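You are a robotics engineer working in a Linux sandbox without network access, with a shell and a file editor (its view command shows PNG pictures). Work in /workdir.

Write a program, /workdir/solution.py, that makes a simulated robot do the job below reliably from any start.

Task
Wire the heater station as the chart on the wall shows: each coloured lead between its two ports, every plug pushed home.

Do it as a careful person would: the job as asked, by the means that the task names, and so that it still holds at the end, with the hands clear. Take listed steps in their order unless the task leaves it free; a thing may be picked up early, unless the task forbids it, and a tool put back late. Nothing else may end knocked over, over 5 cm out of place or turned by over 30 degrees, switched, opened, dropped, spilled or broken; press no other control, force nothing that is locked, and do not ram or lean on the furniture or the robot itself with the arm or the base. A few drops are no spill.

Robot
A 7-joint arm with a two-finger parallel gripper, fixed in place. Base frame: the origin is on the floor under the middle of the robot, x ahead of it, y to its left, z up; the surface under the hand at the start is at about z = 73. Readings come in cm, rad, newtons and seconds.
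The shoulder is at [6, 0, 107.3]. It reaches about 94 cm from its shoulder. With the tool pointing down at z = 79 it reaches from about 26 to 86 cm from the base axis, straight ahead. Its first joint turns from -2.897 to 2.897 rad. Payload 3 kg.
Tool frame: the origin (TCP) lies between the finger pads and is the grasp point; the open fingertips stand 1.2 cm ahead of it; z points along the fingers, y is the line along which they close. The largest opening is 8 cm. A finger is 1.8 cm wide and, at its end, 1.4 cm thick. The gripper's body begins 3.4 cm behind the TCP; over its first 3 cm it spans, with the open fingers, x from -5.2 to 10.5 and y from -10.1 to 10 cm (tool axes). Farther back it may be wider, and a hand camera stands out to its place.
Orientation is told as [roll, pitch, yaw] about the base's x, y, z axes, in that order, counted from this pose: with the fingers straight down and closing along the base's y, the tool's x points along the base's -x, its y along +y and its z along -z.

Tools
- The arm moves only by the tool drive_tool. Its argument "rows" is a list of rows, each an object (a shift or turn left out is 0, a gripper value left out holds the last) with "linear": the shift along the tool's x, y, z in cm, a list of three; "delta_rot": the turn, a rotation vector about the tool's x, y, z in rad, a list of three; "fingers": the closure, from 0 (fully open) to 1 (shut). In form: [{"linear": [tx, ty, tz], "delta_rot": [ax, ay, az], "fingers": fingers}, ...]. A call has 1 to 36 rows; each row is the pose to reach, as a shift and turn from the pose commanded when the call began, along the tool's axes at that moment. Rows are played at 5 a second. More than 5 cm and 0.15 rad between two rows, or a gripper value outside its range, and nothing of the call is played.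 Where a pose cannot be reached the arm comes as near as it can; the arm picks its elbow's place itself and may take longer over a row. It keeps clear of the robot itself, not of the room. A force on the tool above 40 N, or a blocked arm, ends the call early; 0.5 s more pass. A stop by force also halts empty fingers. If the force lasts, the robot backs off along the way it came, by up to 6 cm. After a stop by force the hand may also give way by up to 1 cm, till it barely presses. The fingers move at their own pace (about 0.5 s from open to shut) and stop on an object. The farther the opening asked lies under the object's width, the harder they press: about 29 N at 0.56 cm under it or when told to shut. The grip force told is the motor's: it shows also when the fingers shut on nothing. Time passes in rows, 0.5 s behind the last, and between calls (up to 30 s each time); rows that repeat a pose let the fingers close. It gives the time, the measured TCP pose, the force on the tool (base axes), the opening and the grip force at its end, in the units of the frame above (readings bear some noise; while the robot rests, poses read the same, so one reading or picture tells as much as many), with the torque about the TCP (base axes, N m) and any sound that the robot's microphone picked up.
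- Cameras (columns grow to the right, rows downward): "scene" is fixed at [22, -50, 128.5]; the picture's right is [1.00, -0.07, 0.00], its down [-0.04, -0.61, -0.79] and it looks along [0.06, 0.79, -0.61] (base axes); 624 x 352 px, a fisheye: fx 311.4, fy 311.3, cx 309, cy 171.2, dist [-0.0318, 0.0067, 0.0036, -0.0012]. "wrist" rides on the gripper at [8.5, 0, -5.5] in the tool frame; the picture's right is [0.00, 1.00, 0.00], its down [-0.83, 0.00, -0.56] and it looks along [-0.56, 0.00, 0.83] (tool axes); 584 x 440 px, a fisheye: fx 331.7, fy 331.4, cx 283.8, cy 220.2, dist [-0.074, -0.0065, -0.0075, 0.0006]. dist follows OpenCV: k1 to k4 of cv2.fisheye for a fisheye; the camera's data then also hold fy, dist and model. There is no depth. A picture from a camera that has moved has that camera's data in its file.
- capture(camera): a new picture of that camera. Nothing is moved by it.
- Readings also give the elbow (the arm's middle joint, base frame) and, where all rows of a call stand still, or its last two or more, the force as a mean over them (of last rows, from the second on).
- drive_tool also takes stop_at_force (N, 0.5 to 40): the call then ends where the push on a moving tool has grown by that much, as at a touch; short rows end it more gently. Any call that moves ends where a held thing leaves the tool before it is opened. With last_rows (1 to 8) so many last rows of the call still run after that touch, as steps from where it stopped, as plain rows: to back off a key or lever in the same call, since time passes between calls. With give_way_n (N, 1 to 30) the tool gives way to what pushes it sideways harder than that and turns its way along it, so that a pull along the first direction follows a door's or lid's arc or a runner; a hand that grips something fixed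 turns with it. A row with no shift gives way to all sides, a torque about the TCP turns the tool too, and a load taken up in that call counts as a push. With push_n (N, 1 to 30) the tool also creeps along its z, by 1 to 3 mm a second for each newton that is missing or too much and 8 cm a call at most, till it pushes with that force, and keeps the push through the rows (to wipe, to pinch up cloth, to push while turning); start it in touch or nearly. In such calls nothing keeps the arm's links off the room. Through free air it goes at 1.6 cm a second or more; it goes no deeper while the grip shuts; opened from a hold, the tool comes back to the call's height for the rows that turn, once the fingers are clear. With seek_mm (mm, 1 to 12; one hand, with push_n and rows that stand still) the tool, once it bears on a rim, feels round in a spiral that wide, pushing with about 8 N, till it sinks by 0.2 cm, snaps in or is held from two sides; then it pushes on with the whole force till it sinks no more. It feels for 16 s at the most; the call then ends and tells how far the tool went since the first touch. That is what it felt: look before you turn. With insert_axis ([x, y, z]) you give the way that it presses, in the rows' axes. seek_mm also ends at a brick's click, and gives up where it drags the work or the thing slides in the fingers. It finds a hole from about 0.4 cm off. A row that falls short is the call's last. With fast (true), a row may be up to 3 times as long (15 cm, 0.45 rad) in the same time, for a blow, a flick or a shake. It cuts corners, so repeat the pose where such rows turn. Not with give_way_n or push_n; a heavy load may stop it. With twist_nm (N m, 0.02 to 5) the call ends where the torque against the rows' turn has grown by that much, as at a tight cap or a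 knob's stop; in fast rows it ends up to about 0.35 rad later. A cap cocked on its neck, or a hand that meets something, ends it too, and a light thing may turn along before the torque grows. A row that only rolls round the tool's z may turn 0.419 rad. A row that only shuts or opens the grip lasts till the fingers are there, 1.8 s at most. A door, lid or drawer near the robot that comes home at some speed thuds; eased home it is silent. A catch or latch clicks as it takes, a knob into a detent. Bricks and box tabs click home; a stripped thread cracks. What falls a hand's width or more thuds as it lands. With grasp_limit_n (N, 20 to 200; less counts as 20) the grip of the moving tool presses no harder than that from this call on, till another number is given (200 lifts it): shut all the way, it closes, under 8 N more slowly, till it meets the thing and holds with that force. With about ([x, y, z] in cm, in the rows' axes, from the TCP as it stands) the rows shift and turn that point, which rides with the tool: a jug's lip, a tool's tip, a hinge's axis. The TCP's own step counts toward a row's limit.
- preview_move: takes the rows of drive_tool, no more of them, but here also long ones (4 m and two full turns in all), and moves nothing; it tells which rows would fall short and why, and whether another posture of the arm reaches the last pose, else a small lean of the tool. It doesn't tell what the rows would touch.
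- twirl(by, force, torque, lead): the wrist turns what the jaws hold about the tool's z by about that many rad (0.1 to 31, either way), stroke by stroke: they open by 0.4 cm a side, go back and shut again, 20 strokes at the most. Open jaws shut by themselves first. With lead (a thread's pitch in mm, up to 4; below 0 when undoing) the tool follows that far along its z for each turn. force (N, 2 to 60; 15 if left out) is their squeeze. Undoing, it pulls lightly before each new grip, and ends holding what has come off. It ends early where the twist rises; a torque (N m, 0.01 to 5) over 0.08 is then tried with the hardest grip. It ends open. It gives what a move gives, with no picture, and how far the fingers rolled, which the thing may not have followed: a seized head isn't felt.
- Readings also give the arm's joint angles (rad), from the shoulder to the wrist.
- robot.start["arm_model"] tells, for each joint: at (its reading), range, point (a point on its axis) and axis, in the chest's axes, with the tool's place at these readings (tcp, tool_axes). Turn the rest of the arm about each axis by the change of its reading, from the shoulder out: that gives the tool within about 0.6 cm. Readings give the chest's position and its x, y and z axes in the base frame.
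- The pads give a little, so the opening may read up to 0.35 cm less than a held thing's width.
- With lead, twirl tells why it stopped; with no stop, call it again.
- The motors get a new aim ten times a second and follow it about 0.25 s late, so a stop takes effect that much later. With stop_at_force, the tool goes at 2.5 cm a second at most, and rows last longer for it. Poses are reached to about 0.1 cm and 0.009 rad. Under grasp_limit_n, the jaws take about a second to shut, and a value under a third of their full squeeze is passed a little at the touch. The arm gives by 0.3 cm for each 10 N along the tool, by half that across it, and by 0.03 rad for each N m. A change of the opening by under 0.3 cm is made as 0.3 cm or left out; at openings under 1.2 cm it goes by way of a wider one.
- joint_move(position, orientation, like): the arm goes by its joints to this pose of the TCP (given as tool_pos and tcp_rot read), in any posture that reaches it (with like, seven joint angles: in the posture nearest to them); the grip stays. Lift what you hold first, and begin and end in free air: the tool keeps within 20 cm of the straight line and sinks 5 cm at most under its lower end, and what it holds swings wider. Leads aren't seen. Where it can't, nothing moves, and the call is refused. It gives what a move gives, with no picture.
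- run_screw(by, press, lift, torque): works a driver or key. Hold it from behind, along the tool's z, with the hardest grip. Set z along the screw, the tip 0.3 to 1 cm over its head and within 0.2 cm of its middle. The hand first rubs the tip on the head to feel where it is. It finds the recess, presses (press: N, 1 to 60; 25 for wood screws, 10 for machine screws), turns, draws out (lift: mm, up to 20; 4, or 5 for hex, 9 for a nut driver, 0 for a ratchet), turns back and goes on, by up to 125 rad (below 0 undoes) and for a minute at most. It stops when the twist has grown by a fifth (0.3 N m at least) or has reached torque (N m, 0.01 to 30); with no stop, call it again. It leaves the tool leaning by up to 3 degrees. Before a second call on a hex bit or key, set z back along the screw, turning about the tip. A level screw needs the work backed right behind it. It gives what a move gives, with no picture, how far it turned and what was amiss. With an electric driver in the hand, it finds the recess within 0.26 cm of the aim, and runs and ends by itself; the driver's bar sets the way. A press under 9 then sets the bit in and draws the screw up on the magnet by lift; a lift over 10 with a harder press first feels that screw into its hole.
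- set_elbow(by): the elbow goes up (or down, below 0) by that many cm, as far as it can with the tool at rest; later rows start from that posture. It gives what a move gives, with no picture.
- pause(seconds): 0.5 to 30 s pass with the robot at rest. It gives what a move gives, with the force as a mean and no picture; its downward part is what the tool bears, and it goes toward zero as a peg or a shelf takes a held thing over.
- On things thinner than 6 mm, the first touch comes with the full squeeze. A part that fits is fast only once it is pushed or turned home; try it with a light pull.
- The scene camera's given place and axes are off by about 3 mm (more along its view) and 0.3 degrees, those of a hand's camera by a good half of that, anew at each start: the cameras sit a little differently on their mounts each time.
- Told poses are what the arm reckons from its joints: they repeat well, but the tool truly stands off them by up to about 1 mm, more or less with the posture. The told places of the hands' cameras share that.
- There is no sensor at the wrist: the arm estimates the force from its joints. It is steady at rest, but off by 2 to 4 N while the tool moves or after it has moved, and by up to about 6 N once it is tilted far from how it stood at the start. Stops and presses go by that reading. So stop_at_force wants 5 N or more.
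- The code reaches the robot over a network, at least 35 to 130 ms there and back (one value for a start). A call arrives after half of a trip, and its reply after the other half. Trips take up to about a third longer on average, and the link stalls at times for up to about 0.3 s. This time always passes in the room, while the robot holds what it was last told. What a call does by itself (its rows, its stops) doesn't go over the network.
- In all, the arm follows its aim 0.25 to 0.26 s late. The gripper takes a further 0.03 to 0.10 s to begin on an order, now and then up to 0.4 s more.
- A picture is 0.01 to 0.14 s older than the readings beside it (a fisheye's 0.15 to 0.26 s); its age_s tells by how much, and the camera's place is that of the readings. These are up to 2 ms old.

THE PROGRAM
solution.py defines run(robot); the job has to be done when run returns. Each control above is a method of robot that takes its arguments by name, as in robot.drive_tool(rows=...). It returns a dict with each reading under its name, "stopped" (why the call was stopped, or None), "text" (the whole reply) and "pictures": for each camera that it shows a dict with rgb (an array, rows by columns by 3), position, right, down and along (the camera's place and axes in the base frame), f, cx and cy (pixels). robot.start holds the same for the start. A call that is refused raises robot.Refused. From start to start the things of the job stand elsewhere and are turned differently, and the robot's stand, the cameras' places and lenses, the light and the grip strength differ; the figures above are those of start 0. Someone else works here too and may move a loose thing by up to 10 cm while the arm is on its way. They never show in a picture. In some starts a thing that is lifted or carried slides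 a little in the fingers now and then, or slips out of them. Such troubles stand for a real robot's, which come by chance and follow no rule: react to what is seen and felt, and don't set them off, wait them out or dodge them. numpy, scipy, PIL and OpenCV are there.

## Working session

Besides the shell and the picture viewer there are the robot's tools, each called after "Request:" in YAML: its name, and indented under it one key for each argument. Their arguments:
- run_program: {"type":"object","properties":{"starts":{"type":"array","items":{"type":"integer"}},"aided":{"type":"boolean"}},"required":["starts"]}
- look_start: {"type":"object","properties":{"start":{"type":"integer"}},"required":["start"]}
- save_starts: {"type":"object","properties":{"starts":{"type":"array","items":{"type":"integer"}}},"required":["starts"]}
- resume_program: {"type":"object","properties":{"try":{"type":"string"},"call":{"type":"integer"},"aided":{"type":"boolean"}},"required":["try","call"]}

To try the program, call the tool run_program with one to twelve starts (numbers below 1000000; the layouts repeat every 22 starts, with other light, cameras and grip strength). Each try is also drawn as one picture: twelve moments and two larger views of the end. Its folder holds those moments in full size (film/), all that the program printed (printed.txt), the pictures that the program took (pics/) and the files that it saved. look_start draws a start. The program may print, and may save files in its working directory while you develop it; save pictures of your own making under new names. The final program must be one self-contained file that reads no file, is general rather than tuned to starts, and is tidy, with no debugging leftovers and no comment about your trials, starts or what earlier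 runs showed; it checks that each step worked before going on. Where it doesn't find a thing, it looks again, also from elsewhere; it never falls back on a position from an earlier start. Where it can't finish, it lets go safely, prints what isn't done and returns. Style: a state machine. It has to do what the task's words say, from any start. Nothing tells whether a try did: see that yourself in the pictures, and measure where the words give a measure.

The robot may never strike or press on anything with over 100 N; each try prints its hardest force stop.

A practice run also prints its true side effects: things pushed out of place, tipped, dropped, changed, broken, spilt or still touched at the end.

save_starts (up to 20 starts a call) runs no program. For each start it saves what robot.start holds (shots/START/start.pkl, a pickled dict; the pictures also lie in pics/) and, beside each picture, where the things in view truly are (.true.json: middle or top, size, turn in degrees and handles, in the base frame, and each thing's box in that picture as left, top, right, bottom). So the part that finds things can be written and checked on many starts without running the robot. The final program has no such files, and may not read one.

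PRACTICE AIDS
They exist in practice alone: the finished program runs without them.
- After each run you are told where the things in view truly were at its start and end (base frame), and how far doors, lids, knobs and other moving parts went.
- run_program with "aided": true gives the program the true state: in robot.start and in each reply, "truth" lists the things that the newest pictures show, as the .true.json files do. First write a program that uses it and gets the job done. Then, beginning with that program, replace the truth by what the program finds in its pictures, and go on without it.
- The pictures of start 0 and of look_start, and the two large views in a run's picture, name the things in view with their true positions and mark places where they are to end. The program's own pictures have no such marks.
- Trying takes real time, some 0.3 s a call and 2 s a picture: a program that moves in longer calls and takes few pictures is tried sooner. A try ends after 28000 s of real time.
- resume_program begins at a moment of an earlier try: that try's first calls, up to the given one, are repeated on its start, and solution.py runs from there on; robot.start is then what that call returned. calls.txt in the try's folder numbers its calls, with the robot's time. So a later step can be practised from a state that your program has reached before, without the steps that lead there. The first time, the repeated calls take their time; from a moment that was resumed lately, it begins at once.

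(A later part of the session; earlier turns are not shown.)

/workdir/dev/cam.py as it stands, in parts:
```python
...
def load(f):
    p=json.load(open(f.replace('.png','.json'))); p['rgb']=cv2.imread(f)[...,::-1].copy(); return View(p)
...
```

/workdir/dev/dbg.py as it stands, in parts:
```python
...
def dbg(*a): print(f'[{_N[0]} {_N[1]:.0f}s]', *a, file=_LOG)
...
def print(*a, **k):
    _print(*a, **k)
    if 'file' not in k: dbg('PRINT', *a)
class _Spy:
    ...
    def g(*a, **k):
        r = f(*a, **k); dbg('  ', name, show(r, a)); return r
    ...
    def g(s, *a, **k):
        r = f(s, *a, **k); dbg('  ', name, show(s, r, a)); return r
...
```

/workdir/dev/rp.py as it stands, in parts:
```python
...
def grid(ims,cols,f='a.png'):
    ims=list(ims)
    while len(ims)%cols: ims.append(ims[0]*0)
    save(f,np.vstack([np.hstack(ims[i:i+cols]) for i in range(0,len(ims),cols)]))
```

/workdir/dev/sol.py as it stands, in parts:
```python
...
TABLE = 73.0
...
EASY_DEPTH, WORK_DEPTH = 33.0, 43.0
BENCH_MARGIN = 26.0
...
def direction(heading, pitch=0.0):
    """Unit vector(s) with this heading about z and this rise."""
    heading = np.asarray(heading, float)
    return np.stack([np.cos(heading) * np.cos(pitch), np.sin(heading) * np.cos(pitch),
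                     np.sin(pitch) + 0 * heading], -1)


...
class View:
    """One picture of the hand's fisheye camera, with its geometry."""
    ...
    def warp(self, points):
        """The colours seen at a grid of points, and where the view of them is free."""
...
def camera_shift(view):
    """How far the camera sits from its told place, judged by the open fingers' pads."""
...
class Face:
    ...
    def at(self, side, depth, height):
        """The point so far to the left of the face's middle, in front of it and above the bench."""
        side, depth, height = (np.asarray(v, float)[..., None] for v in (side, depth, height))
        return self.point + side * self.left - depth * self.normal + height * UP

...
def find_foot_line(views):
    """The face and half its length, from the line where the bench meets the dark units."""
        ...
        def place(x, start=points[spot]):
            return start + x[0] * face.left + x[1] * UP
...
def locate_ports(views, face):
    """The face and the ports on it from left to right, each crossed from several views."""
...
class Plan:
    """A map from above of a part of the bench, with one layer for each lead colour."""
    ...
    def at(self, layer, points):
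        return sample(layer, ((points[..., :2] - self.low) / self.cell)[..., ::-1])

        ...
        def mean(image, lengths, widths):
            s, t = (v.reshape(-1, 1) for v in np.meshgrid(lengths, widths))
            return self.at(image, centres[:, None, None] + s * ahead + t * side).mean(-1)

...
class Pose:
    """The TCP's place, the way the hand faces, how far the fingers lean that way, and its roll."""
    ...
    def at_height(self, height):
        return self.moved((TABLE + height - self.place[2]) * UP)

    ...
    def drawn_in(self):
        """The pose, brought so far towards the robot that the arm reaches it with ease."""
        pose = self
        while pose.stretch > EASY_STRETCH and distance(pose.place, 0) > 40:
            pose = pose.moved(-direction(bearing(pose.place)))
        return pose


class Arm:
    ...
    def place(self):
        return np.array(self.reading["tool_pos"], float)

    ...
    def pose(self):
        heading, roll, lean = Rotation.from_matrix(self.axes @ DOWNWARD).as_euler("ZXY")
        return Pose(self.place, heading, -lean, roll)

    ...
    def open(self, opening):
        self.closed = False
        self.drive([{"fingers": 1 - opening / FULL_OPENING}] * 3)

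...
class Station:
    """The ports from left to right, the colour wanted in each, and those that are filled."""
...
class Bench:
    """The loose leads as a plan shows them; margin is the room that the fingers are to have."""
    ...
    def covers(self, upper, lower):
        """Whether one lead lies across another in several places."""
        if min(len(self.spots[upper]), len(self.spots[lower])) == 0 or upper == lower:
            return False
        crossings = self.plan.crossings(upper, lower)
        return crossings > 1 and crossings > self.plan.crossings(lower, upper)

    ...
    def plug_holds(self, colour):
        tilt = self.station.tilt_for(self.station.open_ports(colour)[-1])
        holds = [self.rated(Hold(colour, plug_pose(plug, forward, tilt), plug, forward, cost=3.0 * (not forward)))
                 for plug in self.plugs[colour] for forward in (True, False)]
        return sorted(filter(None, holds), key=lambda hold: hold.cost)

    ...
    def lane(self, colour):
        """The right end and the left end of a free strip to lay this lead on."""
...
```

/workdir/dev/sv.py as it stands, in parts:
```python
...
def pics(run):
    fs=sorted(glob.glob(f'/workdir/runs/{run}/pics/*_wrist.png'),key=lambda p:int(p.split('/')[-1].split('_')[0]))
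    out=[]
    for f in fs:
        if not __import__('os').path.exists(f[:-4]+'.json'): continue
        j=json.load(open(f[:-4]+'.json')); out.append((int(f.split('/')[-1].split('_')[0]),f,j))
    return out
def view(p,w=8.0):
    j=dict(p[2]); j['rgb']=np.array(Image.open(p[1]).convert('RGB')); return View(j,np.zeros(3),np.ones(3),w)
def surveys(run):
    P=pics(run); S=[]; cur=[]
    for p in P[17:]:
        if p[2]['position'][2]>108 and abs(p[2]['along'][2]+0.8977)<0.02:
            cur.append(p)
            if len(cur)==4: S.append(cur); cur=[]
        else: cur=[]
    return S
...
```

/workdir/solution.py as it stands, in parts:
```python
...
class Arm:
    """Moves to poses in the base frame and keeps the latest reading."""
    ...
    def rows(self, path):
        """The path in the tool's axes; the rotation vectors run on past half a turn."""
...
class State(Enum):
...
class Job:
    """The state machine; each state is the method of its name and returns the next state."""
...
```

View /workdir/dev/a.png

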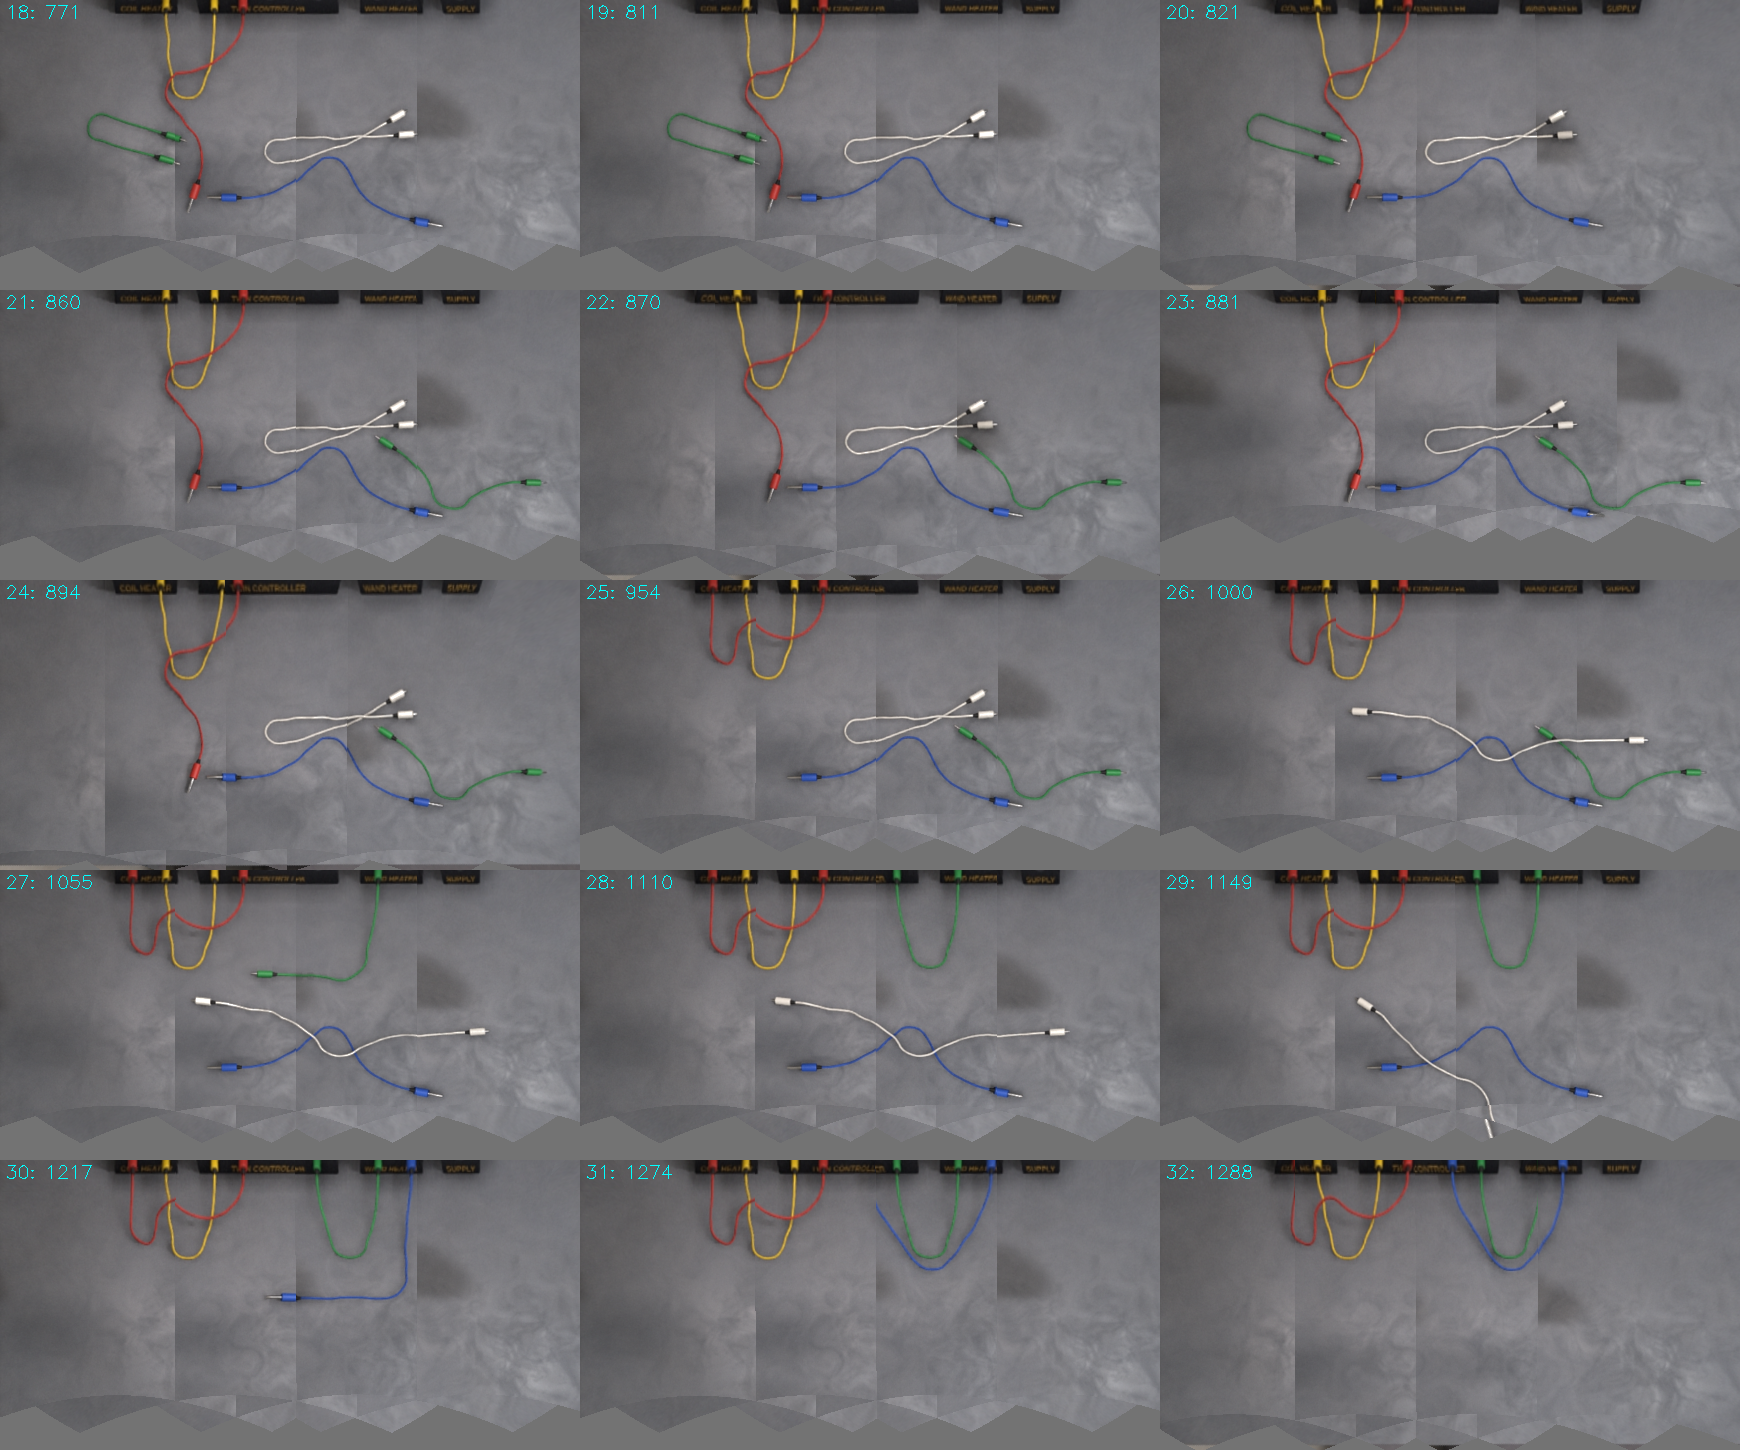

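```bash
cd /workdir/dev; cat > mklog.py <<'E'
"""station, shift and balance from the pictures of a final-build run"""
from sv import *
def rebuild(run):
    P=pics(run); P=[p for p in P if p[0]>0]
    vs=[view(p) for p in P[:3]]
    shift=np.median([camera_shift(v) for v in vs],axis=0)
    x, y = np.meshgrid(np.arange(40.0, 62), np.arange(-25.0, 25))
    colours, free = vs[1].warp(np.stack([x, y, np.full_like(x, TABLE)], -1)); g=np.median(colours[free],axis=0); bal=g/g.mean()
    def V(p,w=8.0):
        j=dict(p[2]); j['rgb']=np.array(Image.open(p[1]).convert('RGB')); return View(j,shift,bal,w)
    face,half=find_foot_line([V(p) for p in P[3:6]])
    face,ports=locate_ports([V(p) for p in P[6:15]],face)
    cols=tuple("red yellow yellow red white blue green green blue white".split())
    pickle.dump({'log':[],'shift':shift,'balance':bal,'station':(face.point,face.heading,ports,cols)},open(f'/tmp/{run}.pkl','wb'))
    return V,Station(face,ports,cols)
def bench_of(V,st,quad,filled,margin=0.25):
    st.filled=set(filled); face=st.face; reach=st.half+BENCH_MARGIN
    corners = face.at([-reach, reach, -reach, reach], [0, 0, WORK_DEPTH + 10, WORK_DEPTH + 10], 0)
    vs=[V(p) for p in quad]; p=Plan(vs,corners.min(0),corners.max(0),0.1,face); p.views=vs
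    return Bench(p,st,margin)
E
cat > t22.py <<'E'
from mklog import *
run='025_start2348'; V,st=rebuild(run); S=surveys(run)
for k,f in ((25,[0,1,2,3]),(28,[0,1,2,3,6,7])):
    b=bench_of(V,st,S[k],f)
    print(k,'lane',b.lane('white')[:,:2].ravel(),'holds',[(h.pose.place,round(np.degrees(h.pose.heading)),h.forward,round(h.cost,1)) for h in b.plug_holds('white')], b.covers('white','blue'))
P=pics(run)
for p in P:
    if 1110<=p[0]<=1220: print(p[0],p[2]['position'],p[2]['along'])
ims=[cv2.resize(np.array(Image.open(p[1]).convert('RGB'))[::-1,::-1],None,fx=.8,fy=.8) for p in P if 1149<=p[0]<=1165]
grid(ims[:4],2)
E
python t22.py; cat mkres.py
```

```text
25 lane [ 55.83 -52.88  55.69   9.64] holds [(array([ 55.08, -30.49,  74.58]), -85, True, np.float64(2.2)), (array([ 58.48, -28.85,  74.58]), -58, True, np.float64(3.2)), (array([ 55.14, -31.19,  74.58]), 95, False, np.float64(5.8))] False
28 lane [ 55.83 -52.88  55.69   9.64] holds [(array([ 49.6 , -44.7 ,  74.58]), -87, True, np.float64(0.0)), (array([55.8 ,  8.89, 74.58]), 83, True, np.float64(0.0)), (array([ 49.64, -45.4 ,  74.58]), 93, False, np.float64(3.0)), (array([55.88,  9.58, 74.58]), 263, False, np.float64(5.5))] True
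1110 [43.97, -45.22, 111.68] [0.4419, -0.0064, -0.8971]
1112 [44.06, -21.27, 111.68] [0.4424, 0.0024, -0.8968]
1115 [43.96, 2.95, 111.64] [0.4427, 0.0024, -0.8967]
1117 [44.01, 27.17, 111.55] [0.4431, 0.0024, -0.8965]
1121 [49.01, -34.85, 88.77] [0.0471, -0.8092, -0.5855]
1128 [49.43, -35.07, 80.26] [0.0183, -0.8153, -0.5787]
1149 [43.86, 27.13, 111.59] [0.4458, 0.0005, -0.8951]
1151 [44.02, 3.01, 111.61] [0.4386, -0.0003, -0.8986]
1153 [44.13, -21.25, 111.48] [0.4431, 0.0007, -0.8964]
1157 [44.08, -45.41, 111.54] [0.4426, 0.0012, -0.8967]
1161 [42.44, -6.36, 88.76] [0.0038, 0.8121, -0.5834]
1167 [42.66, -6.19, 80.35] [-0.0044, 0.8087, -0.5881]
1186 [62.28, -31.1, 79.74] [0.8294, -0.0007, -0.5586]
1211 [66.4, -31.16, 88.24] [0.8119, 0.0049, -0.5837]
1217 [44.13, -45.38, 111.63] [0.4422, 0.0004, -0.8969]
1219 [44.06, -21.27, 111.5] [0.4423, 0.0, -0.8968]
# usage: mkres.py run filled state [extra python]
import sys,pickle,numpy as np
d=pickle.load(open(f'/workdir/runs/{sys.argv[1]}/log.pkl','rb')); p,h,ports,cols=d['station']
tail=f'''
_old=Job.calibrate
def _resume(s):
    s.shift,s.balance=np.array({list(map(float,d['shift']))}),np.array({list(map(float,d['balance']))})
    s.station=Station(Face(np.array({p.tolist()}),{float(h)}),[np.array(q) for q in {[q.tolist() for q in ports]}],{tuple(cols)},set({sys.argv[2]}))
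    s.arm.reading=s.robot.pause(seconds=0.5)
    {sys.argv[4] if len(sys.argv)>4 else 'pass'}
    return State.{sys.argv[3]}
Job.calibrate=_resume
'''
open('/workdir/solution.py','w').write(open('sol.py').read()+open('dbg.py').read()+tail)
```

View /workdir/dev/a.png

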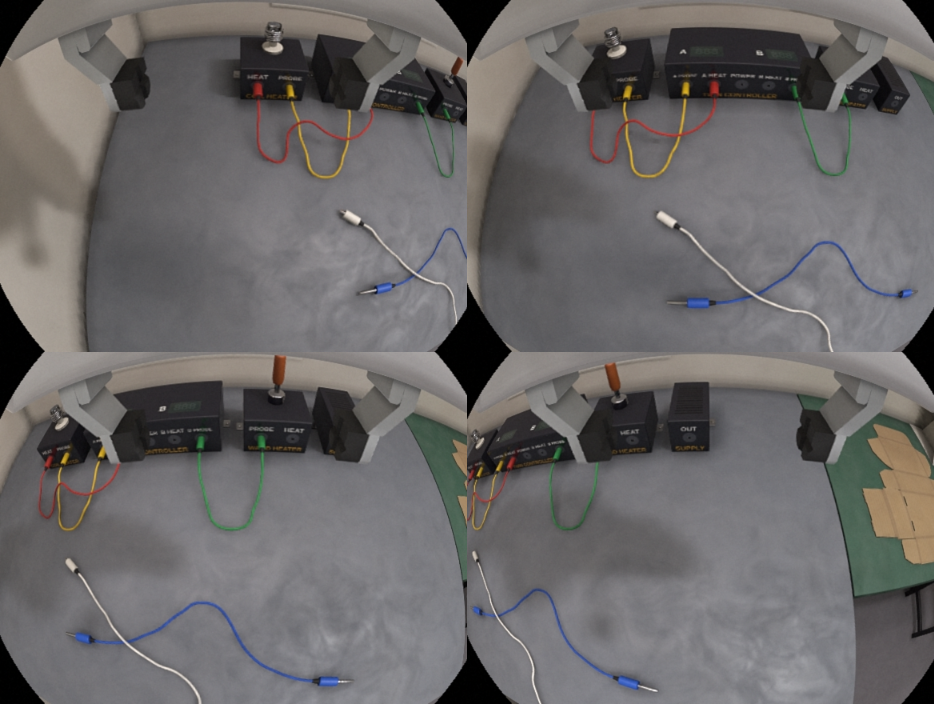

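```bash
cd /workdir/dev; cat > t23.py <<'E'
from mklog import *
for y in (-52,-44,-30,-15,0,15,30):
  for x in (56,45):
    out=[]
    for h in (59,54,49,44):
        p=Pose(np.array([x,y,0.]),np.pi/2).at_height(h); q=p.drawn_in(); out.append(f'{h}: {q.place[:2]} s{q.stretch:.0f}')
    print((x,y),' | '.join(out))
run='025_start2348'
P=[p for p in pics(run) if p[0]>0]
L=[l.split() for l in open(f'/workdir/runs/{run}/calls.txt')]
caps=[int(l[0]) for l in L if l[3]=='capture']; print(len(caps),len(P))
m=dict(zip([p[0] for p in P][::-1],caps[::-1]))
print({k:m[k] for k in (167,373,407,954,1110,1128,1149)})
print(*[' '.join(l) for l in L[m[1128]-1:m[1149]]],sep='\n')
E
python t23.py; ls /workdir/runs/025_start2348/film
```

```text
(56, -52) 59: [ 42.81 -39.75] s69 | 54: [ 45.74 -42.47] s69 | 49: [ 48.67 -45.2 ] s69 | 44: [ 50.87 -47.24] s69
(45, -52) 59: [ 37.8  -43.68] s69 | 54: [ 40.42 -46.71] s69 | 49: [ 42.38 -48.98] s69 | 44: [ 44.35 -51.24] s69
(56, -44) 59: [ 46.56 -36.59] s69 | 54: [ 50.5  -39.68] s69 | 49: [ 52.85 -41.53] s69 | 44: [ 55.21 -43.38] s69
(45, -44) 59: [ 41.42 -40.5 ] s69 | 54: [ 45. -44.] s69 | 49: [ 45. -44.] s67 | 44: [ 45. -44.] s64
(56, -30) 59: [ 54.24 -29.06] s69 | 54: [ 56. -30.] s67 | 49: [ 56. -30.] s64 | 44: [ 56. -30.] s62
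(45, -30) 59: [ 45. -30.] s64 | 54: [ 45. -30.] s61 | 49: [ 45. -30.] s58 | 44: [ 45. -30.] s55
(56, -15) 59: [ 56. -15.] s64 | 54: [ 56. -15.] s61 | 49: [ 56. -15.] s58 | 44: [ 56. -15.] s55
(45, -15) 59: [ 45. -15.] s58 | 54: [ 45. -15.] s54 | 49: [ 45. -15.] s50 | 44: [ 45. -15.] s47
(56, 0) 59: [56.  0.] s61 | 54: [56.  0.] s57 | 49: [56.  0.] s54 | 44: [56.  0.] s51
(45, 0) 59: [45.  0.] s54 | 54: [45.  0.] s50 | 49: [45.  0.] s46 | 44: [45.  0.] s43
(56, 15) 59: [56. 15.] s60 | 54: [56. 15.] s57 | 49: [56. 15.] s54 | 44: [56. 15.] s51
(45, 15) 59: [45. 15.] s53 | 54: [45. 15.] s49 | 49: [45. 15.] s45 | 44: [45. 15.] s42
(56, 30) 59: [56. 30.] s63 | 54: [56. 30.] s60 | 49: [56. 30.] s57 | 44: [56. 30.] s54
(45, 30) 59: [45. 30.] s56 | 54: [45. 30.] s52 | 49: [45. 30.] s49 | 44: [45. 30.] s46
249 249
{167: 141, 373: 332, 407: 364, 954: 894, 1110: 1047, 1128: 1064, 1149: 1085}
1064 1835.1 s capture
1065 1837.2 s drive_tool
1066 1838.6 s drive_tool
1067 1840.0 s drive_tool
1068 1841.3 s drive_tool
1069 1842.7 s drive_tool
1070 1844.0 s drive_tool
1071 1845.3 s drive_tool
1072 1846.9 s drive_tool
1073 1847.0 s preview_move
1074 1871.3 s drive_tool
1075 1878.1 s drive_tool
1076 1885.9 s drive_tool
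1077 1888.2 s drive_tool
1078 1890.8 s drive_tool
1079 1892.1 s drive_tool
1080 1893.5 s drive_tool
1081 1895.0 s drive_tool
1082 1896.4 s drive_tool
1083 1899.9 s drive_tool
1084 1901.0 s drive_tool
1085 1901.1 s capture
00_0s.png
01_48s.png
02_120s.png
03_206s.png
04_322s.png
05_513s.png
06_785s.png
07_972s.png
08_1202s.png
09_1486s.png
10_1832s.png
11_2239s.png
```

```bash
cd /workdir/dev; sed -i "s#d=pickle.load(open(f'/workdir/runs/{sys.argv\[1\]}/log.pkl','rb'))#import os; f=f'/workdir/runs/{sys.argv[1]}/log.pkl'; d=pickle.load(open(f if os.path.exists(f) else f'/tmp/{sys.argv[1]}.pkl','rb'))#" mkres.py; python mkres.py 025_start2348 "[0,1,2,3,6,7]" SURVEY "s.tries['white','aside']=1"; cat >> ../solution.py <<'E'
_la=Job.lay_aside
def _la2(s):
    drive=s.robot.drive_tool
    mv=Arm.move
    def move(a,*poses,step=4.0,turn=0.12,**o):
        path=a.path(poses,step,turn)
        for k in range(0,len(path),8):
            a.drive(a.rows(path[k:k+8]),**o); s.robot.capture(camera='scene'); dbg('at',a.place,np.degrees(a.pose.heading))
    Arm.move=move
    _la(s); return State.DONE
Job.lay_aside=_la2
E
```

```text
(no output)
```

Request:
resume_program:
  try: "025_start2348"
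  call: 1043

```text
start 2348: the program ran to its end; ended at 1899 s after 64 calls; force stops 0; side effects: none; picture: runs/026_start2348/film.png
truly, at the start (base frame, cm): red lead middle [62.7, -31.6, 73.3]; red plug middle [65.3, -18.1, 73.8], turned -23.0 degrees; red plug middle [69.7, -19.8, 73.8], turned -88.0 degrees; yellow lead middle [52.8, -36.2, 73.3]; yellow plug middle [47.4, -27.2, 73.6], turned -57.0 degrees; yellow plug middle [52.0, -25.7, 73.6], turned -123.0 degrees; blue lead middle [62.4, 9.2, 73.3]; blue plug middle [68.4, -3.2, 73.8], turned -113.0 degrees; blue plug middle [72.2, -0.4, 73.8], turned 18.0 degrees; green lead middle [55.4, 25.9, 73.3]; green plug middle [50.1, 16.8, 73.6], turned -140.0 degrees; green plug middle [54.7, 15.4, 73.6], turned -152.0 degrees; white lead middle [54.9, -13.8, 73.3]; white plug middle [58.8, -29.2, 73.7], turned -114.0 degrees; white plug middle [63.4, -27.1, 73.8], turned 128.0 degrees
truly, at the end (base frame, cm): red lead middle [70.3, 15.1, 75.6]; red plug middle [79.3, 1.6, 77.2], turned -91.0 degrees; red plug middle [79.3, 23.9, 77.2], turned 90.0 degrees; yellow lead middle [68.8, 12.3, 75.1]; yellow plug middle [78.5, 17.9, 77.2], turned 99.0 degrees; yellow plug middle [78.5, 6.8, 77.2], turned -92.0 degrees; blue lead middle [44.8, -15.4, 73.4]; blue plug middle [42.6, 5.3, 73.8], turned -19.0 degrees; blue plug middle [37.5, -35.0, 73.8], turned -18.0 degrees; green lead middle [68.8, -19.7, 75.1]; green plug middle [78.5, -25.1, 77.2], turned -89.0 degrees; green plug middle [78.5, -14.0, 77.2], turned -72.0 degrees; white lead middle [51.6, -17.2, 73.4]; white plug middle [50.5, -45.1, 73.7], turned 177.0 degrees; white plug middle [55.8, 10.1, 73.9], turned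 -149.0 degrees
truly, parts that move: brown mailer left inner wall turns from 90 (shut) to 0 (open) degrees: 0 at the start, 0 to 0 on the way, 0 at the end
```

```bash
cd /workdir/dev; grep -E " at |lane|SURVEY|LAY" ../runs/026_start2348/dbg.txt | cut -c1-150; python - <<'E'
from rp import *
fs=sorted(glob.glob('/workdir/runs/026_start2348/pics/*scene.png'),key=lambda p:int(p.split('/')[-1].split('_')[0]))
print(len(fs))
ims=[cv2.resize(np.array(Image.open(f).convert('RGB'))[:,330:600],None,fx=1.1,fy=1.1) for f in fs[-12:]]
grid(ims,6)
E
python mkres.py 025_start2348 "[0,1,2,3,6,7]" SURVEY "s.tries['white','aside']=1"; cat >> ../solution.py <<'E'
_la=Job.lay_aside
def _la2(s):
    dr=Arm.drive
    def drive(a,rows,**o):
        r=dr(a,rows,**o); s.robot.capture(camera='scene'); dbg('at',len(rows),a.place,np.degrees(a.pose.heading),a.reading['force']); return r
    Arm.drive=drive
    _la(s); return State.DONE
Job.lay_aside=_la2
E
```

```text
[15 1818s] SURVEY -> GRASP white plug fwd=True [55.7   8.81 74.58] h 83 cost 4.0 o 2.8 port None cpu 2.2
[32 1846s] GRASP -> LAY_ASIDE w 1.28 fz 0 0 1 1 1 1 cpu 0.5
[32 1846s]    lane [ 55.83 -52.88  55.69   9.64]
[35 1858s] at [ 53.36   3.46 102.56] 73.58837796435469
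[37 1871s] at [ 52.73  -3.61 132.07] 61.152706943303414
[39 1873s] at [ 50.65 -15.84 132.04] 71.81567798850125
[41 1875s] at [ 48.74 -27.91 131.95] 82.06418327452431
[43 1877s] at [ 47.16 -37.11 132.12] 90.18355695359159
[46 1881s] at [ 48.63 -28.84 122.6 ] 90.25874764743199
[48 1884s] at [ 50.22 -20.49 113.24] 90.21977708245208
[50 1886s] at [ 51.63 -12.18 103.83] 90.1488209500999
[52 1888s] at [53.23 -3.85 94.33] 90.23904712798199
[54 1890s] at [54.82  4.4  84.87] 90.23904712798199
[56 1892s] at [55.67  9.65 78.96] 89.70667685076579
[58 1894s] at [55.72  9.66 76.07] 90.14404850319505
[60 1895s] at [55.65  9.66 75.32] 90.10453977430052
[63 1898s] at [55.67  9.62 78.3 ] 90.1047549452766
[64 1899s] LAY_ASIDE -> SURVEY  cpu 0.2
14
```

View /workdir/dev/a.png

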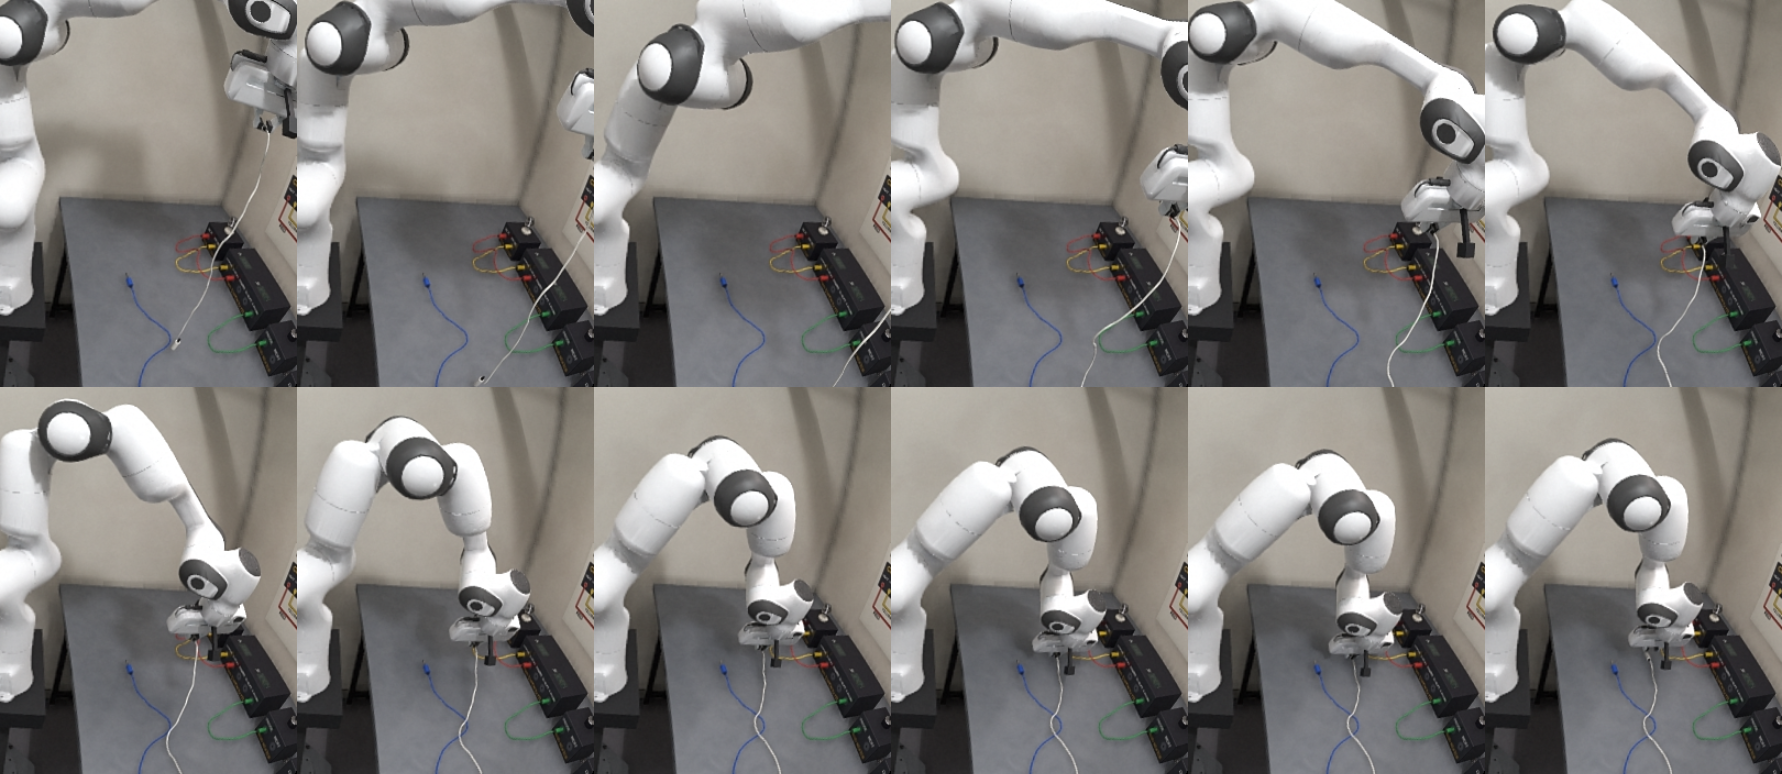

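Request:
resume_program:
  try: "025_start2348"
  call: 1043

```text
start 2348: the program ran to its end; ended at 1896 s after 50 calls; force stops 0; side effects: none; picture: runs/027_start2348/film.png
truly, at the start (base frame, cm): red lead middle [62.7, -31.6, 73.3]; red plug middle [65.3, -18.1, 73.8], turned -23.0 degrees; red plug middle [69.7, -19.8, 73.8], turned -88.0 degrees; yellow lead middle [52.8, -36.2, 73.3]; yellow plug middle [47.4, -27.2, 73.6], turned -57.0 degrees; yellow plug middle [52.0, -25.7, 73.6], turned -123.0 degrees; blue lead middle [62.4, 9.2, 73.3]; blue plug middle [68.4, -3.2, 73.8], turned -113.0 degrees; blue plug middle [72.2, -0.4, 73.8], turned 18.0 degrees; green lead middle [55.4, 25.9, 73.3]; green plug middle [50.1, 16.8, 73.6], turned -140.0 degrees; green plug middle [54.7, 15.4, 73.6], turned -152.0 degrees; white lead middle [54.9, -13.8, 73.3]; white plug middle [58.8, -29.2, 73.7], turned -114.0 degrees; white plug middle [63.4, -27.1, 73.8], turned 128.0 degrees
truly, at the end (base frame, cm): red lead middle [70.3, 15.1, 75.6]; red plug middle [79.3, 1.6, 77.2], turned -91.0 degrees; red plug middle [79.3, 23.9, 77.2], turned 90.0 degrees; yellow lead middle [68.8, 12.3, 75.1]; yellow plug middle [78.5, 17.9, 77.2], turned 99.0 degrees; yellow plug middle [78.5, 6.8, 77.2], turned -92.0 degrees; blue lead middle [44.8, -15.4, 73.4]; blue plug middle [42.6, 5.3, 73.8], turned -18.0 degrees; blue plug middle [37.5, -35.0, 73.8], turned -17.0 degrees; green lead middle [68.8, -19.7, 75.1]; green plug middle [78.5, -25.1, 77.2], turned -89.0 degrees; green plug middle [78.5, -14.0, 77.2], turned -72.0 degrees; white lead middle [51.2, -17.0, 73.4]; white plug middle [49.4, -44.9, 73.7], turned 175.0 degrees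; white plug middle [55.9, 10.3, 73.9], turned -153.0 degrees
```

```bash
cd /workdir/dev; python mkres.py 025_start2348 "[0,1,2,3,6,7]" SURVEY "s.tries['white','aside']=1; s.failed=[Hold('white',Pose(np.array([55.7,8.8,74.6]),np.radians(83)))]"; cat >> ../solution.py <<'E'
_la=Job.lay_aside
def _la2(s):
    dr=Arm.drive
    def drive(a,rows,**o):
        r=dr(a,rows,**o); s.robot.capture(camera='scene'); dbg('at',len(rows),a.place,np.degrees(a.pose.heading),a.reading['force'],a.reading['joint angles']); return r
    Arm.drive=drive
    _la(s); return State.DONE
Job.lay_aside=_la2
E
```

```text
(no output)
```

Request:
resume_program:
  try: "025_start2348"
  call: 1043

```text
start 2348: the program ran to its end; ended at 1897 s after 49 calls; force stops 0; side effects: none; picture: runs/028_start2348/film.png
truly, at the start (base frame, cm): red lead middle [62.7, -31.6, 73.3]; red plug middle [65.3, -18.1, 73.8], turned -23.0 degrees; red plug middle [69.7, -19.8, 73.8], turned -88.0 degrees; yellow lead middle [52.8, -36.2, 73.3]; yellow plug middle [47.4, -27.2, 73.6], turned -57.0 degrees; yellow plug middle [52.0, -25.7, 73.6], turned -123.0 degrees; blue lead middle [62.4, 9.2, 73.3]; blue plug middle [68.4, -3.2, 73.8], turned -113.0 degrees; blue plug middle [72.2, -0.4, 73.8], turned 18.0 degrees; green lead middle [55.4, 25.9, 73.3]; green plug middle [50.1, 16.8, 73.6], turned -140.0 degrees; green plug middle [54.7, 15.4, 73.6], turned -152.0 degrees; white lead middle [54.9, -13.8, 73.3]; white plug middle [58.8, -29.2, 73.7], turned -114.0 degrees; white plug middle [63.4, -27.1, 73.8], turned 128.0 degrees
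truly, at the end (base frame, cm): red lead middle [70.3, 15.1, 75.6]; red plug middle [79.3, 1.6, 77.2], turned -91.0 degrees; red plug middle [79.3, 23.9, 77.2], turned 90.0 degrees; yellow lead middle [68.8, 12.3, 75.1]; yellow plug middle [78.5, 17.9, 77.2], turned 99.0 degrees; yellow plug middle [78.5, 6.8, 77.2], turned -92.0 degrees; blue lead middle [44.8, -15.4, 73.4]; blue plug middle [42.6, 5.3, 73.8], turned -16.0 degrees; blue plug middle [37.5, -35.0, 73.8], turned -14.0 degrees; green lead middle [68.8, -19.7, 75.1]; green plug middle [78.5, -25.1, 77.2], turned -89.0 degrees; green plug middle [78.5, -14.0, 77.2], turned -72.0 degrees; white lead middle [48.6, -17.1, 73.4]; white plug middle [55.5, 9.7, 73.8], turned -126.0 degrees; white plug middle [34.7, -41.1, 73.8], turned 126.0 degrees
truly, parts that move: brown mailer left inner wall turns from 90 (shut) to 0 (open) degrees: 0 at the start, 0 to 0 on the way, 0 at the end; brown mailer left wall top turns from 90 (shut) to 0 (open) degrees: 0 at the start, 0 to 0 on the way, 0 at the end; brown mailer left front ear turns from 90 (shut) to 0 (open) degrees: -0 at the start, -0 to -0 on the way, -0 at the end
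```

```bash
cd /workdir/dev; grep -E " at |lane|SURVEY|LAY|joint_move" ../runs/028_start2348/dbg.txt | cut -c1-190; python - <<'E'
from rp import *
fs=sorted(glob.glob('/workdir/runs/028_start2348/pics/*scene.png'),key=lambda p:int(p.split('/')[-1].split('_')[0]))
print(len(fs))
ims=[cv2.resize(np.array(Image.open(f).convert('RGB'))[:,300:624],None,fx=1,fy=1) for f in fs[-8:-4]]
grid(ims,4)
E
```

```text
[10 1814s]     joint_move stopped: None heard: None [51.75, -21.26, 105.09] [-2.5, -0.5, 0.9] 7.96 [-0.337, -0.037, -0.079, 2.142, -0.065, 1.166, -0.384]
[15 1819s] SURVEY -> GRASP white plug fwd=True [ 49.63 -44.69  74.58] h -85 cost 4.0 o 2.8 port None cpu 1.8
[32 1848s] GRASP -> LAY_ASIDE w 1.28 fz 0 -0 0 -0 0 0 cpu 0.7
[32 1848s]    lane [ 55.83 -52.88  55.69   9.64]
[35 1873s] at 16 [ 49.38 -30.44 131.92] -47.8845267156313 [-0.8, -0.7, -1.0] [-0.548, -0.276, -0.028, 1.841, -0.108, 1.232, 0.278]
[37 1880s] at 31 [ 47.21 -37.06 132.04] 90.10410966962134 [-0.4, -1.1, 0.7] [-0.569, 0.319, -0.387, 0.984, 0.382, 2.124, -2.37]
[39 1888s] at 36 [53.74  0.25 89.46] 90.14458682218364 [-1.0, -2.0, 1.7] [-0.082, 0.119, 0.016, 2.433, 0.557, 0.693, -2.093]
[41 1890s] at 9 [55.56  9.65 79.05] 90.29814851261777 [-1.5, -2.4, 2.6] [-0.047, 0.436, 0.208, 2.339, 0.684, 0.414, -2.073]
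[43 1892s] at 10 [55.74  9.65 75.29] 90.18355695359158 [-0.4, -1.4, 2.6] [-0.07, 0.546, 0.234, 2.297, 0.714, 0.346, -2.126]
[45 1894s] at 3 [55.74  9.64 75.29] 90.18355695359159 [0.1, -1.2, 2.9] [-0.08, 0.548, 0.241, 2.295, 0.721, 0.351, -2.135]
[47 1895s] at 4 [55.7   9.6  78.28] 90.18355695359159 [-1.4, -1.7, 1.1] [-0.07, 0.463, 0.227, 2.328, 0.691, 0.401, -2.089]
[49 1897s] at 3 [55.7   9.63 78.27] 90.18355695359159 [-1.6, -1.9, 1.8] [-0.07, 0.463, 0.227, 2.327, 0.691, 0.401, -2.089]
[49 1897s] LAY_ASIDE -> SURVEY  cpu 0.1
8
```

View /workdir/dev/a.png

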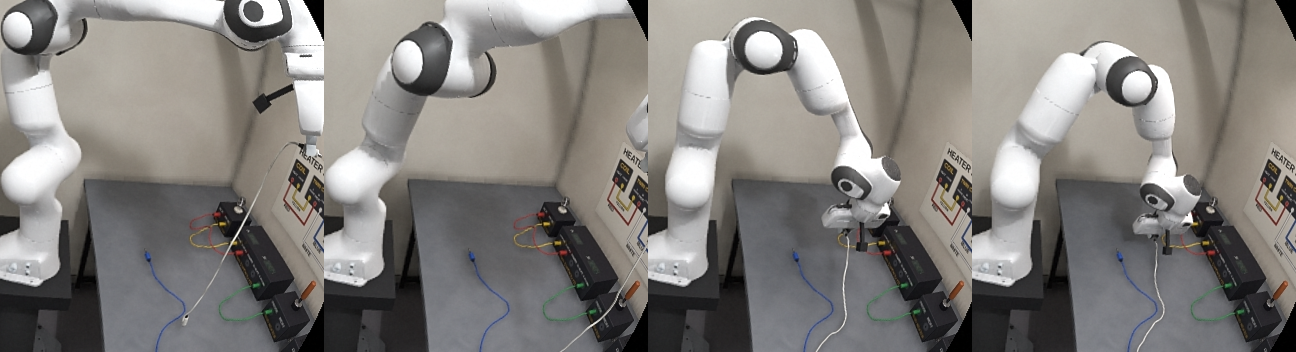

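```bash
cd /workdir/dev; cat > t24.py <<'E'
import re,glob,numpy as np
from sol import *
from collections import defaultdict
R=defaultdict(list); Lr=defaultdict(list)
DROP={'white':62.5,'red':46.3,'blue':46.3,'green':35.1,'yellow':35.1}
for d in sorted(glob.glob('/workdir/runs/01[68]_*')+glob.glob('/workdir/runs/022_*')):
    try: L=open(d+'/dbg.txt').read().split('\n')
    except OSError: continue
    cur=lane=None
    for l in L:
        m=re.search(r'SURVEY -> GRASP (\w+) (\w+) fwd=(\w+) \[(.*?)\] h (\S+)',l)
        if m: cur=m.groups(); lane=None
        m=re.search(r'lane \[(.*?)\]',l)
        if m: lane=np.array(m.group(1).split(),float).reshape(2,2)
        if 'look_over_bench' in l and lane is not None:
            c=cur[0]; m=re.search(c+r':(\S*(?: \S+)*?)(?= \w+:|$)',l)
            ps=np.array(re.findall(r'\((-?\d+) (-?\d+) h',m.group(1)),float).reshape(-1,2)
            s,e=lane[::1 if cur[2]=='True' else -1]; w=np.arctan2(*(e-s)[::-1])
            g=Pose(np.r_[s,0]+9*direction(w),w+np.pi*(cur[2]!='True')).at_height(min(DROP[c]+3,59)); q=g.drawn_in().place[:2]-9*direction(w)[:2]
            far=ps[np.argmax(np.linalg.norm(ps-e,axis=1))] if len(ps)==2 else np.array([np.nan]*2)
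            R[c,cur[1]].append((s[0],q[0],far[0]-q[0],far[0],float(cur[4]),d[-7:])); lane=None
for k,v in sorted(R.items()):
    a=np.array([r[:4] for r in v]); print(k,len(v),'missing',np.isnan(a[:,2]).sum(),'start x',np.percentile(a[:,0],[0,50,100]).round(),'drawn',np.percentile(a[:,1],[0,50,100]).round(),'dx',np.sort(a[:,2])[:6].round(),np.nanmax(a[:,2]).round(),'lowest x',np.sort(a[:,3])[:5])
print([(round(r[1]),round(r[2]) if r[2]==r[2] else None,r[4]) for r in R['white','plug']])
E
python t24.py; python - <<'E'
import sys; sys.path.insert(0,'/workdir/dev')
from sv import *
import glob
ims=[]
for run in ['025_start2348','025_start2200','023_start1126','025_start2394']:
    p=[p for p in pics(run) if p[0]>0][1]
    j=json.load(open(f'/workdir/runs/{run}/pics/000_wrist.json')) if glob.glob(f'/workdir/runs/{run}/pics/000_wrist.json') else None
    if j is None: print('no start pic',sorted(glob.glob(f'/workdir/runs/{run}/pics/*'))[:3]); continue
    v=view((0,f'/workdir/runs/{run}/pics/000_wrist.png',j))
    xs=np.arange(10,40,1.0); pts=np.stack([xs,0*xs-25,0*xs+73],-1)[None]
    print(run,v.warp(pts)[0][0].mean(-1).round())
E
```

```text
('blue', 'cord') 12 missing 0 start x [37. 40. 56.] drawn [37. 40. 56.] dx [-7. -6. -3. -1. -0.  0.] 15.0 lowest x [37. 38. 39. 39. 44.]
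('blue', 'plug') 15 missing 0 start x [38. 42. 54.] drawn [38. 42. 54.] dx [-3. -3. -3. -3. -1. -1.] 5.0 lowest x [37. 38. 39. 39. 39.]
('green', 'cord') 1 missing 0 start x [49. 49. 49.] drawn [49. 49. 49.] dx [-2.] -2.0 lowest x [47.]
('green', 'plug') 15 missing 0 start x [38. 54. 56.] drawn [38. 54. 56.] dx [-8. -7. -7. -3. -3. -3.] 8.0 lowest x [36. 36. 41. 45. 45.]
('red', 'cord') 16 missing 0 start x [37. 48. 56.] drawn [37. 48. 56.] dx [-9. -9. -6. -3. -2. -2.] 9.0 lowest x [38. 40. 40. 42. 43.]
('red', 'plug') 11 missing 0 start x [37. 45. 55.] drawn [37. 45. 55.] dx [-4. -4.  0.  0.  1.  3.] 6.0 lowest x [41. 42. 43. 45. 45.]
('white', 'cord') 6 missing 0 start x [47. 54. 54.] drawn [46. 46. 54.] dx [ 2.  3.  7.  8. 10. 11.] 11.0 lowest x [49. 53. 55. 56. 56.]
('white', 'plug') 12 missing 0 start x [37. 46. 54.] drawn [37. 42. 54.] dx [-6. -2. -1. -1.  0.  0.] 12.0 lowest x [39. 39. 41. 41. 42.]
('yellow', 'plug') 2 missing 0 start x [38. 39. 40.] drawn [38. 39. 40.] dx [-3.  5.] 5.0 lowest x [37. 43.]
[(43, -1, -58.0), (54, -1, 58.0), (45, -2, 53.0), (37, 2, 55.0), (46, 0, -60.0), (42, 12, 67.0), (39, 0, -67.0), (39, 3, -73.0), (40, 1, -75.0), (47, -6, -78.0), (54, 1, 58.0), (38, 4, 50.0)]
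025_start2348 [  0.   0.   0.   0.   0.   0.   0.   0.   0.   0.   0.   0.   8.  83.  71. 131. 141. 139. 142. 136. 134. 141. 141. 139. 143. 138. 136. 137. 135. 137.]
025_start2200 [0. 0. 0. 0. 0. 0. 0. 0. 0. 0. 0. 0. 0. 0. 0. 0. 0. 0. 0. 0. 0. 0. 0. 0. 0. 0. 0. 0. 0. 0.]
023_start1126 [  0.   0.   0.   0.   0.   0.   0.   0.   0.   0.   0.   0.   0.   0.   0.   0.   0.   0.   0.   0.   0.   0.   0.   0.   0.   0.   0. 119. 116. 117.]
025_start2394 [  0.   0.   0.   0.   0.   0.   0.   0.   0.  94.  96.  94.  93.  95.  94. 107. 123. 123. 125. 128. 133. 135. 128. 120. 119. 122. 117. 120. 121. 120.]
```

```bash
cd /workdir/dev; python mkres.py 025_start2348 "[0,1,2,3,6,7]" SURVEY "s.tries['white','aside']=1; s.failed=[Hold('white',Pose(np.array([55.7,8.8,74.6]),np.radians(83)))]"; cat >> ../solution.py <<'E'
_h=Job.hoist
def _h2(s,goal):
    _h(s,goal)
    for k in range(24):
        r=s.robot.capture(camera='scene'); dbg('cap',r.get('time')); _tm.sleep(0.2)
Job.hoist=_h2
_la=Job.lay_aside
def _la2(s):
    _la(s); return State.DONE
Job.lay_aside=_la2
E
```

```text
(no output)
```

Request:
resume_program:
  try: "025_start2348"
  call: 1043

```text
start 2348: the program ran to its end; ended at 1902 s after 65 calls; force stops 0; side effects: none; picture: runs/029_start2348/film.png
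truly, at the start (base frame, cm): red lead middle [62.7, -31.6, 73.3]; red plug middle [65.3, -18.1, 73.8], turned -23.0 degrees; red plug middle [69.7, -19.8, 73.8], turned -88.0 degrees; yellow lead middle [52.8, -36.2, 73.3]; yellow plug middle [47.4, -27.2, 73.6], turned -57.0 degrees; yellow plug middle [52.0, -25.7, 73.6], turned -123.0 degrees; blue lead middle [62.4, 9.2, 73.3]; blue plug middle [68.4, -3.2, 73.8], turned -113.0 degrees; blue plug middle [72.2, -0.4, 73.8], turned 18.0 degrees; green lead middle [55.4, 25.9, 73.3]; green plug middle [50.1, 16.8, 73.6], turned -140.0 degrees; green plug middle [54.7, 15.4, 73.6], turned -152.0 degrees; white lead middle [54.9, -13.8, 73.3]; white plug middle [58.8, -29.2, 73.7], turned -114.0 degrees; white plug middle [63.4, -27.1, 73.8], turned 128.0 degrees
truly, at the end (base frame, cm): red lead middle [70.3, 15.1, 75.6]; red plug middle [79.3, 1.6, 77.2], turned -91.0 degrees; red plug middle [79.3, 23.9, 77.2], turned 90.0 degrees; yellow lead middle [68.8, 12.3, 75.1]; yellow plug middle [78.5, 17.9, 77.2], turned 99.0 degrees; yellow plug middle [78.5, 6.8, 77.2], turned -92.0 degrees; blue lead middle [45.4, -14.7, 73.4]; blue plug middle [42.6, 5.3, 73.8], turned -19.0 degrees; blue plug middle [37.8, -33.5, 73.8], turned -33.0 degrees; green lead middle [68.8, -19.7, 75.1]; green plug middle [78.5, -25.1, 77.2], turned -89.0 degrees; green plug middle [78.5, -14.0, 77.2], turned -72.0 degrees; white lead middle [47.5, -16.9, 73.4]; white plug middle [55.5, 10.1, 73.8], turned -71.0 degrees; white plug middle [33.0, -40.9, 73.7], turned 130.0 degrees
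truly, parts that move: brown mailer left inner wall turns from 90 (shut) to 0 (open) degrees: 0 at the start, 0 to 0 on the way, 0 at the end; brown mailer left wall top turns from 90 (shut) to 0 (open) degrees: 0 at the start, 0 to 0 on the way, 0 at the end; brown mailer left front ear turns from 90 (shut) to 0 (open) degrees: -0 at the start, -0 to -0 on the way, -0 at the end
```

```bash
cd /workdir/dev; grep -E "cap" ../runs/029_start2348/dbg.txt | cut -c1-60 | sed -n '1p;12p;24p'; python - <<'E'
from rp import *
fs=sorted(glob.glob('/workdir/runs/029_start2348/pics/*scene.png'),key=lambda p:int(p.split('/')[-1].split('_')[0]))[-24:]
A=np.array([np.array(Image.open(f).convert('RGB'))[180:,450:624] for f in fs],float)
ims=[cv2.resize(A[k:k+8].max(0),None,fx=2.2,fy=2.2,interpolation=cv2.INTER_CUBIC) for k in (0,8,16)]
grid(ims,3)
E
```

```text
[36 1879s] cap None
[47 1879s] cap None
[59 1879s] cap None
```

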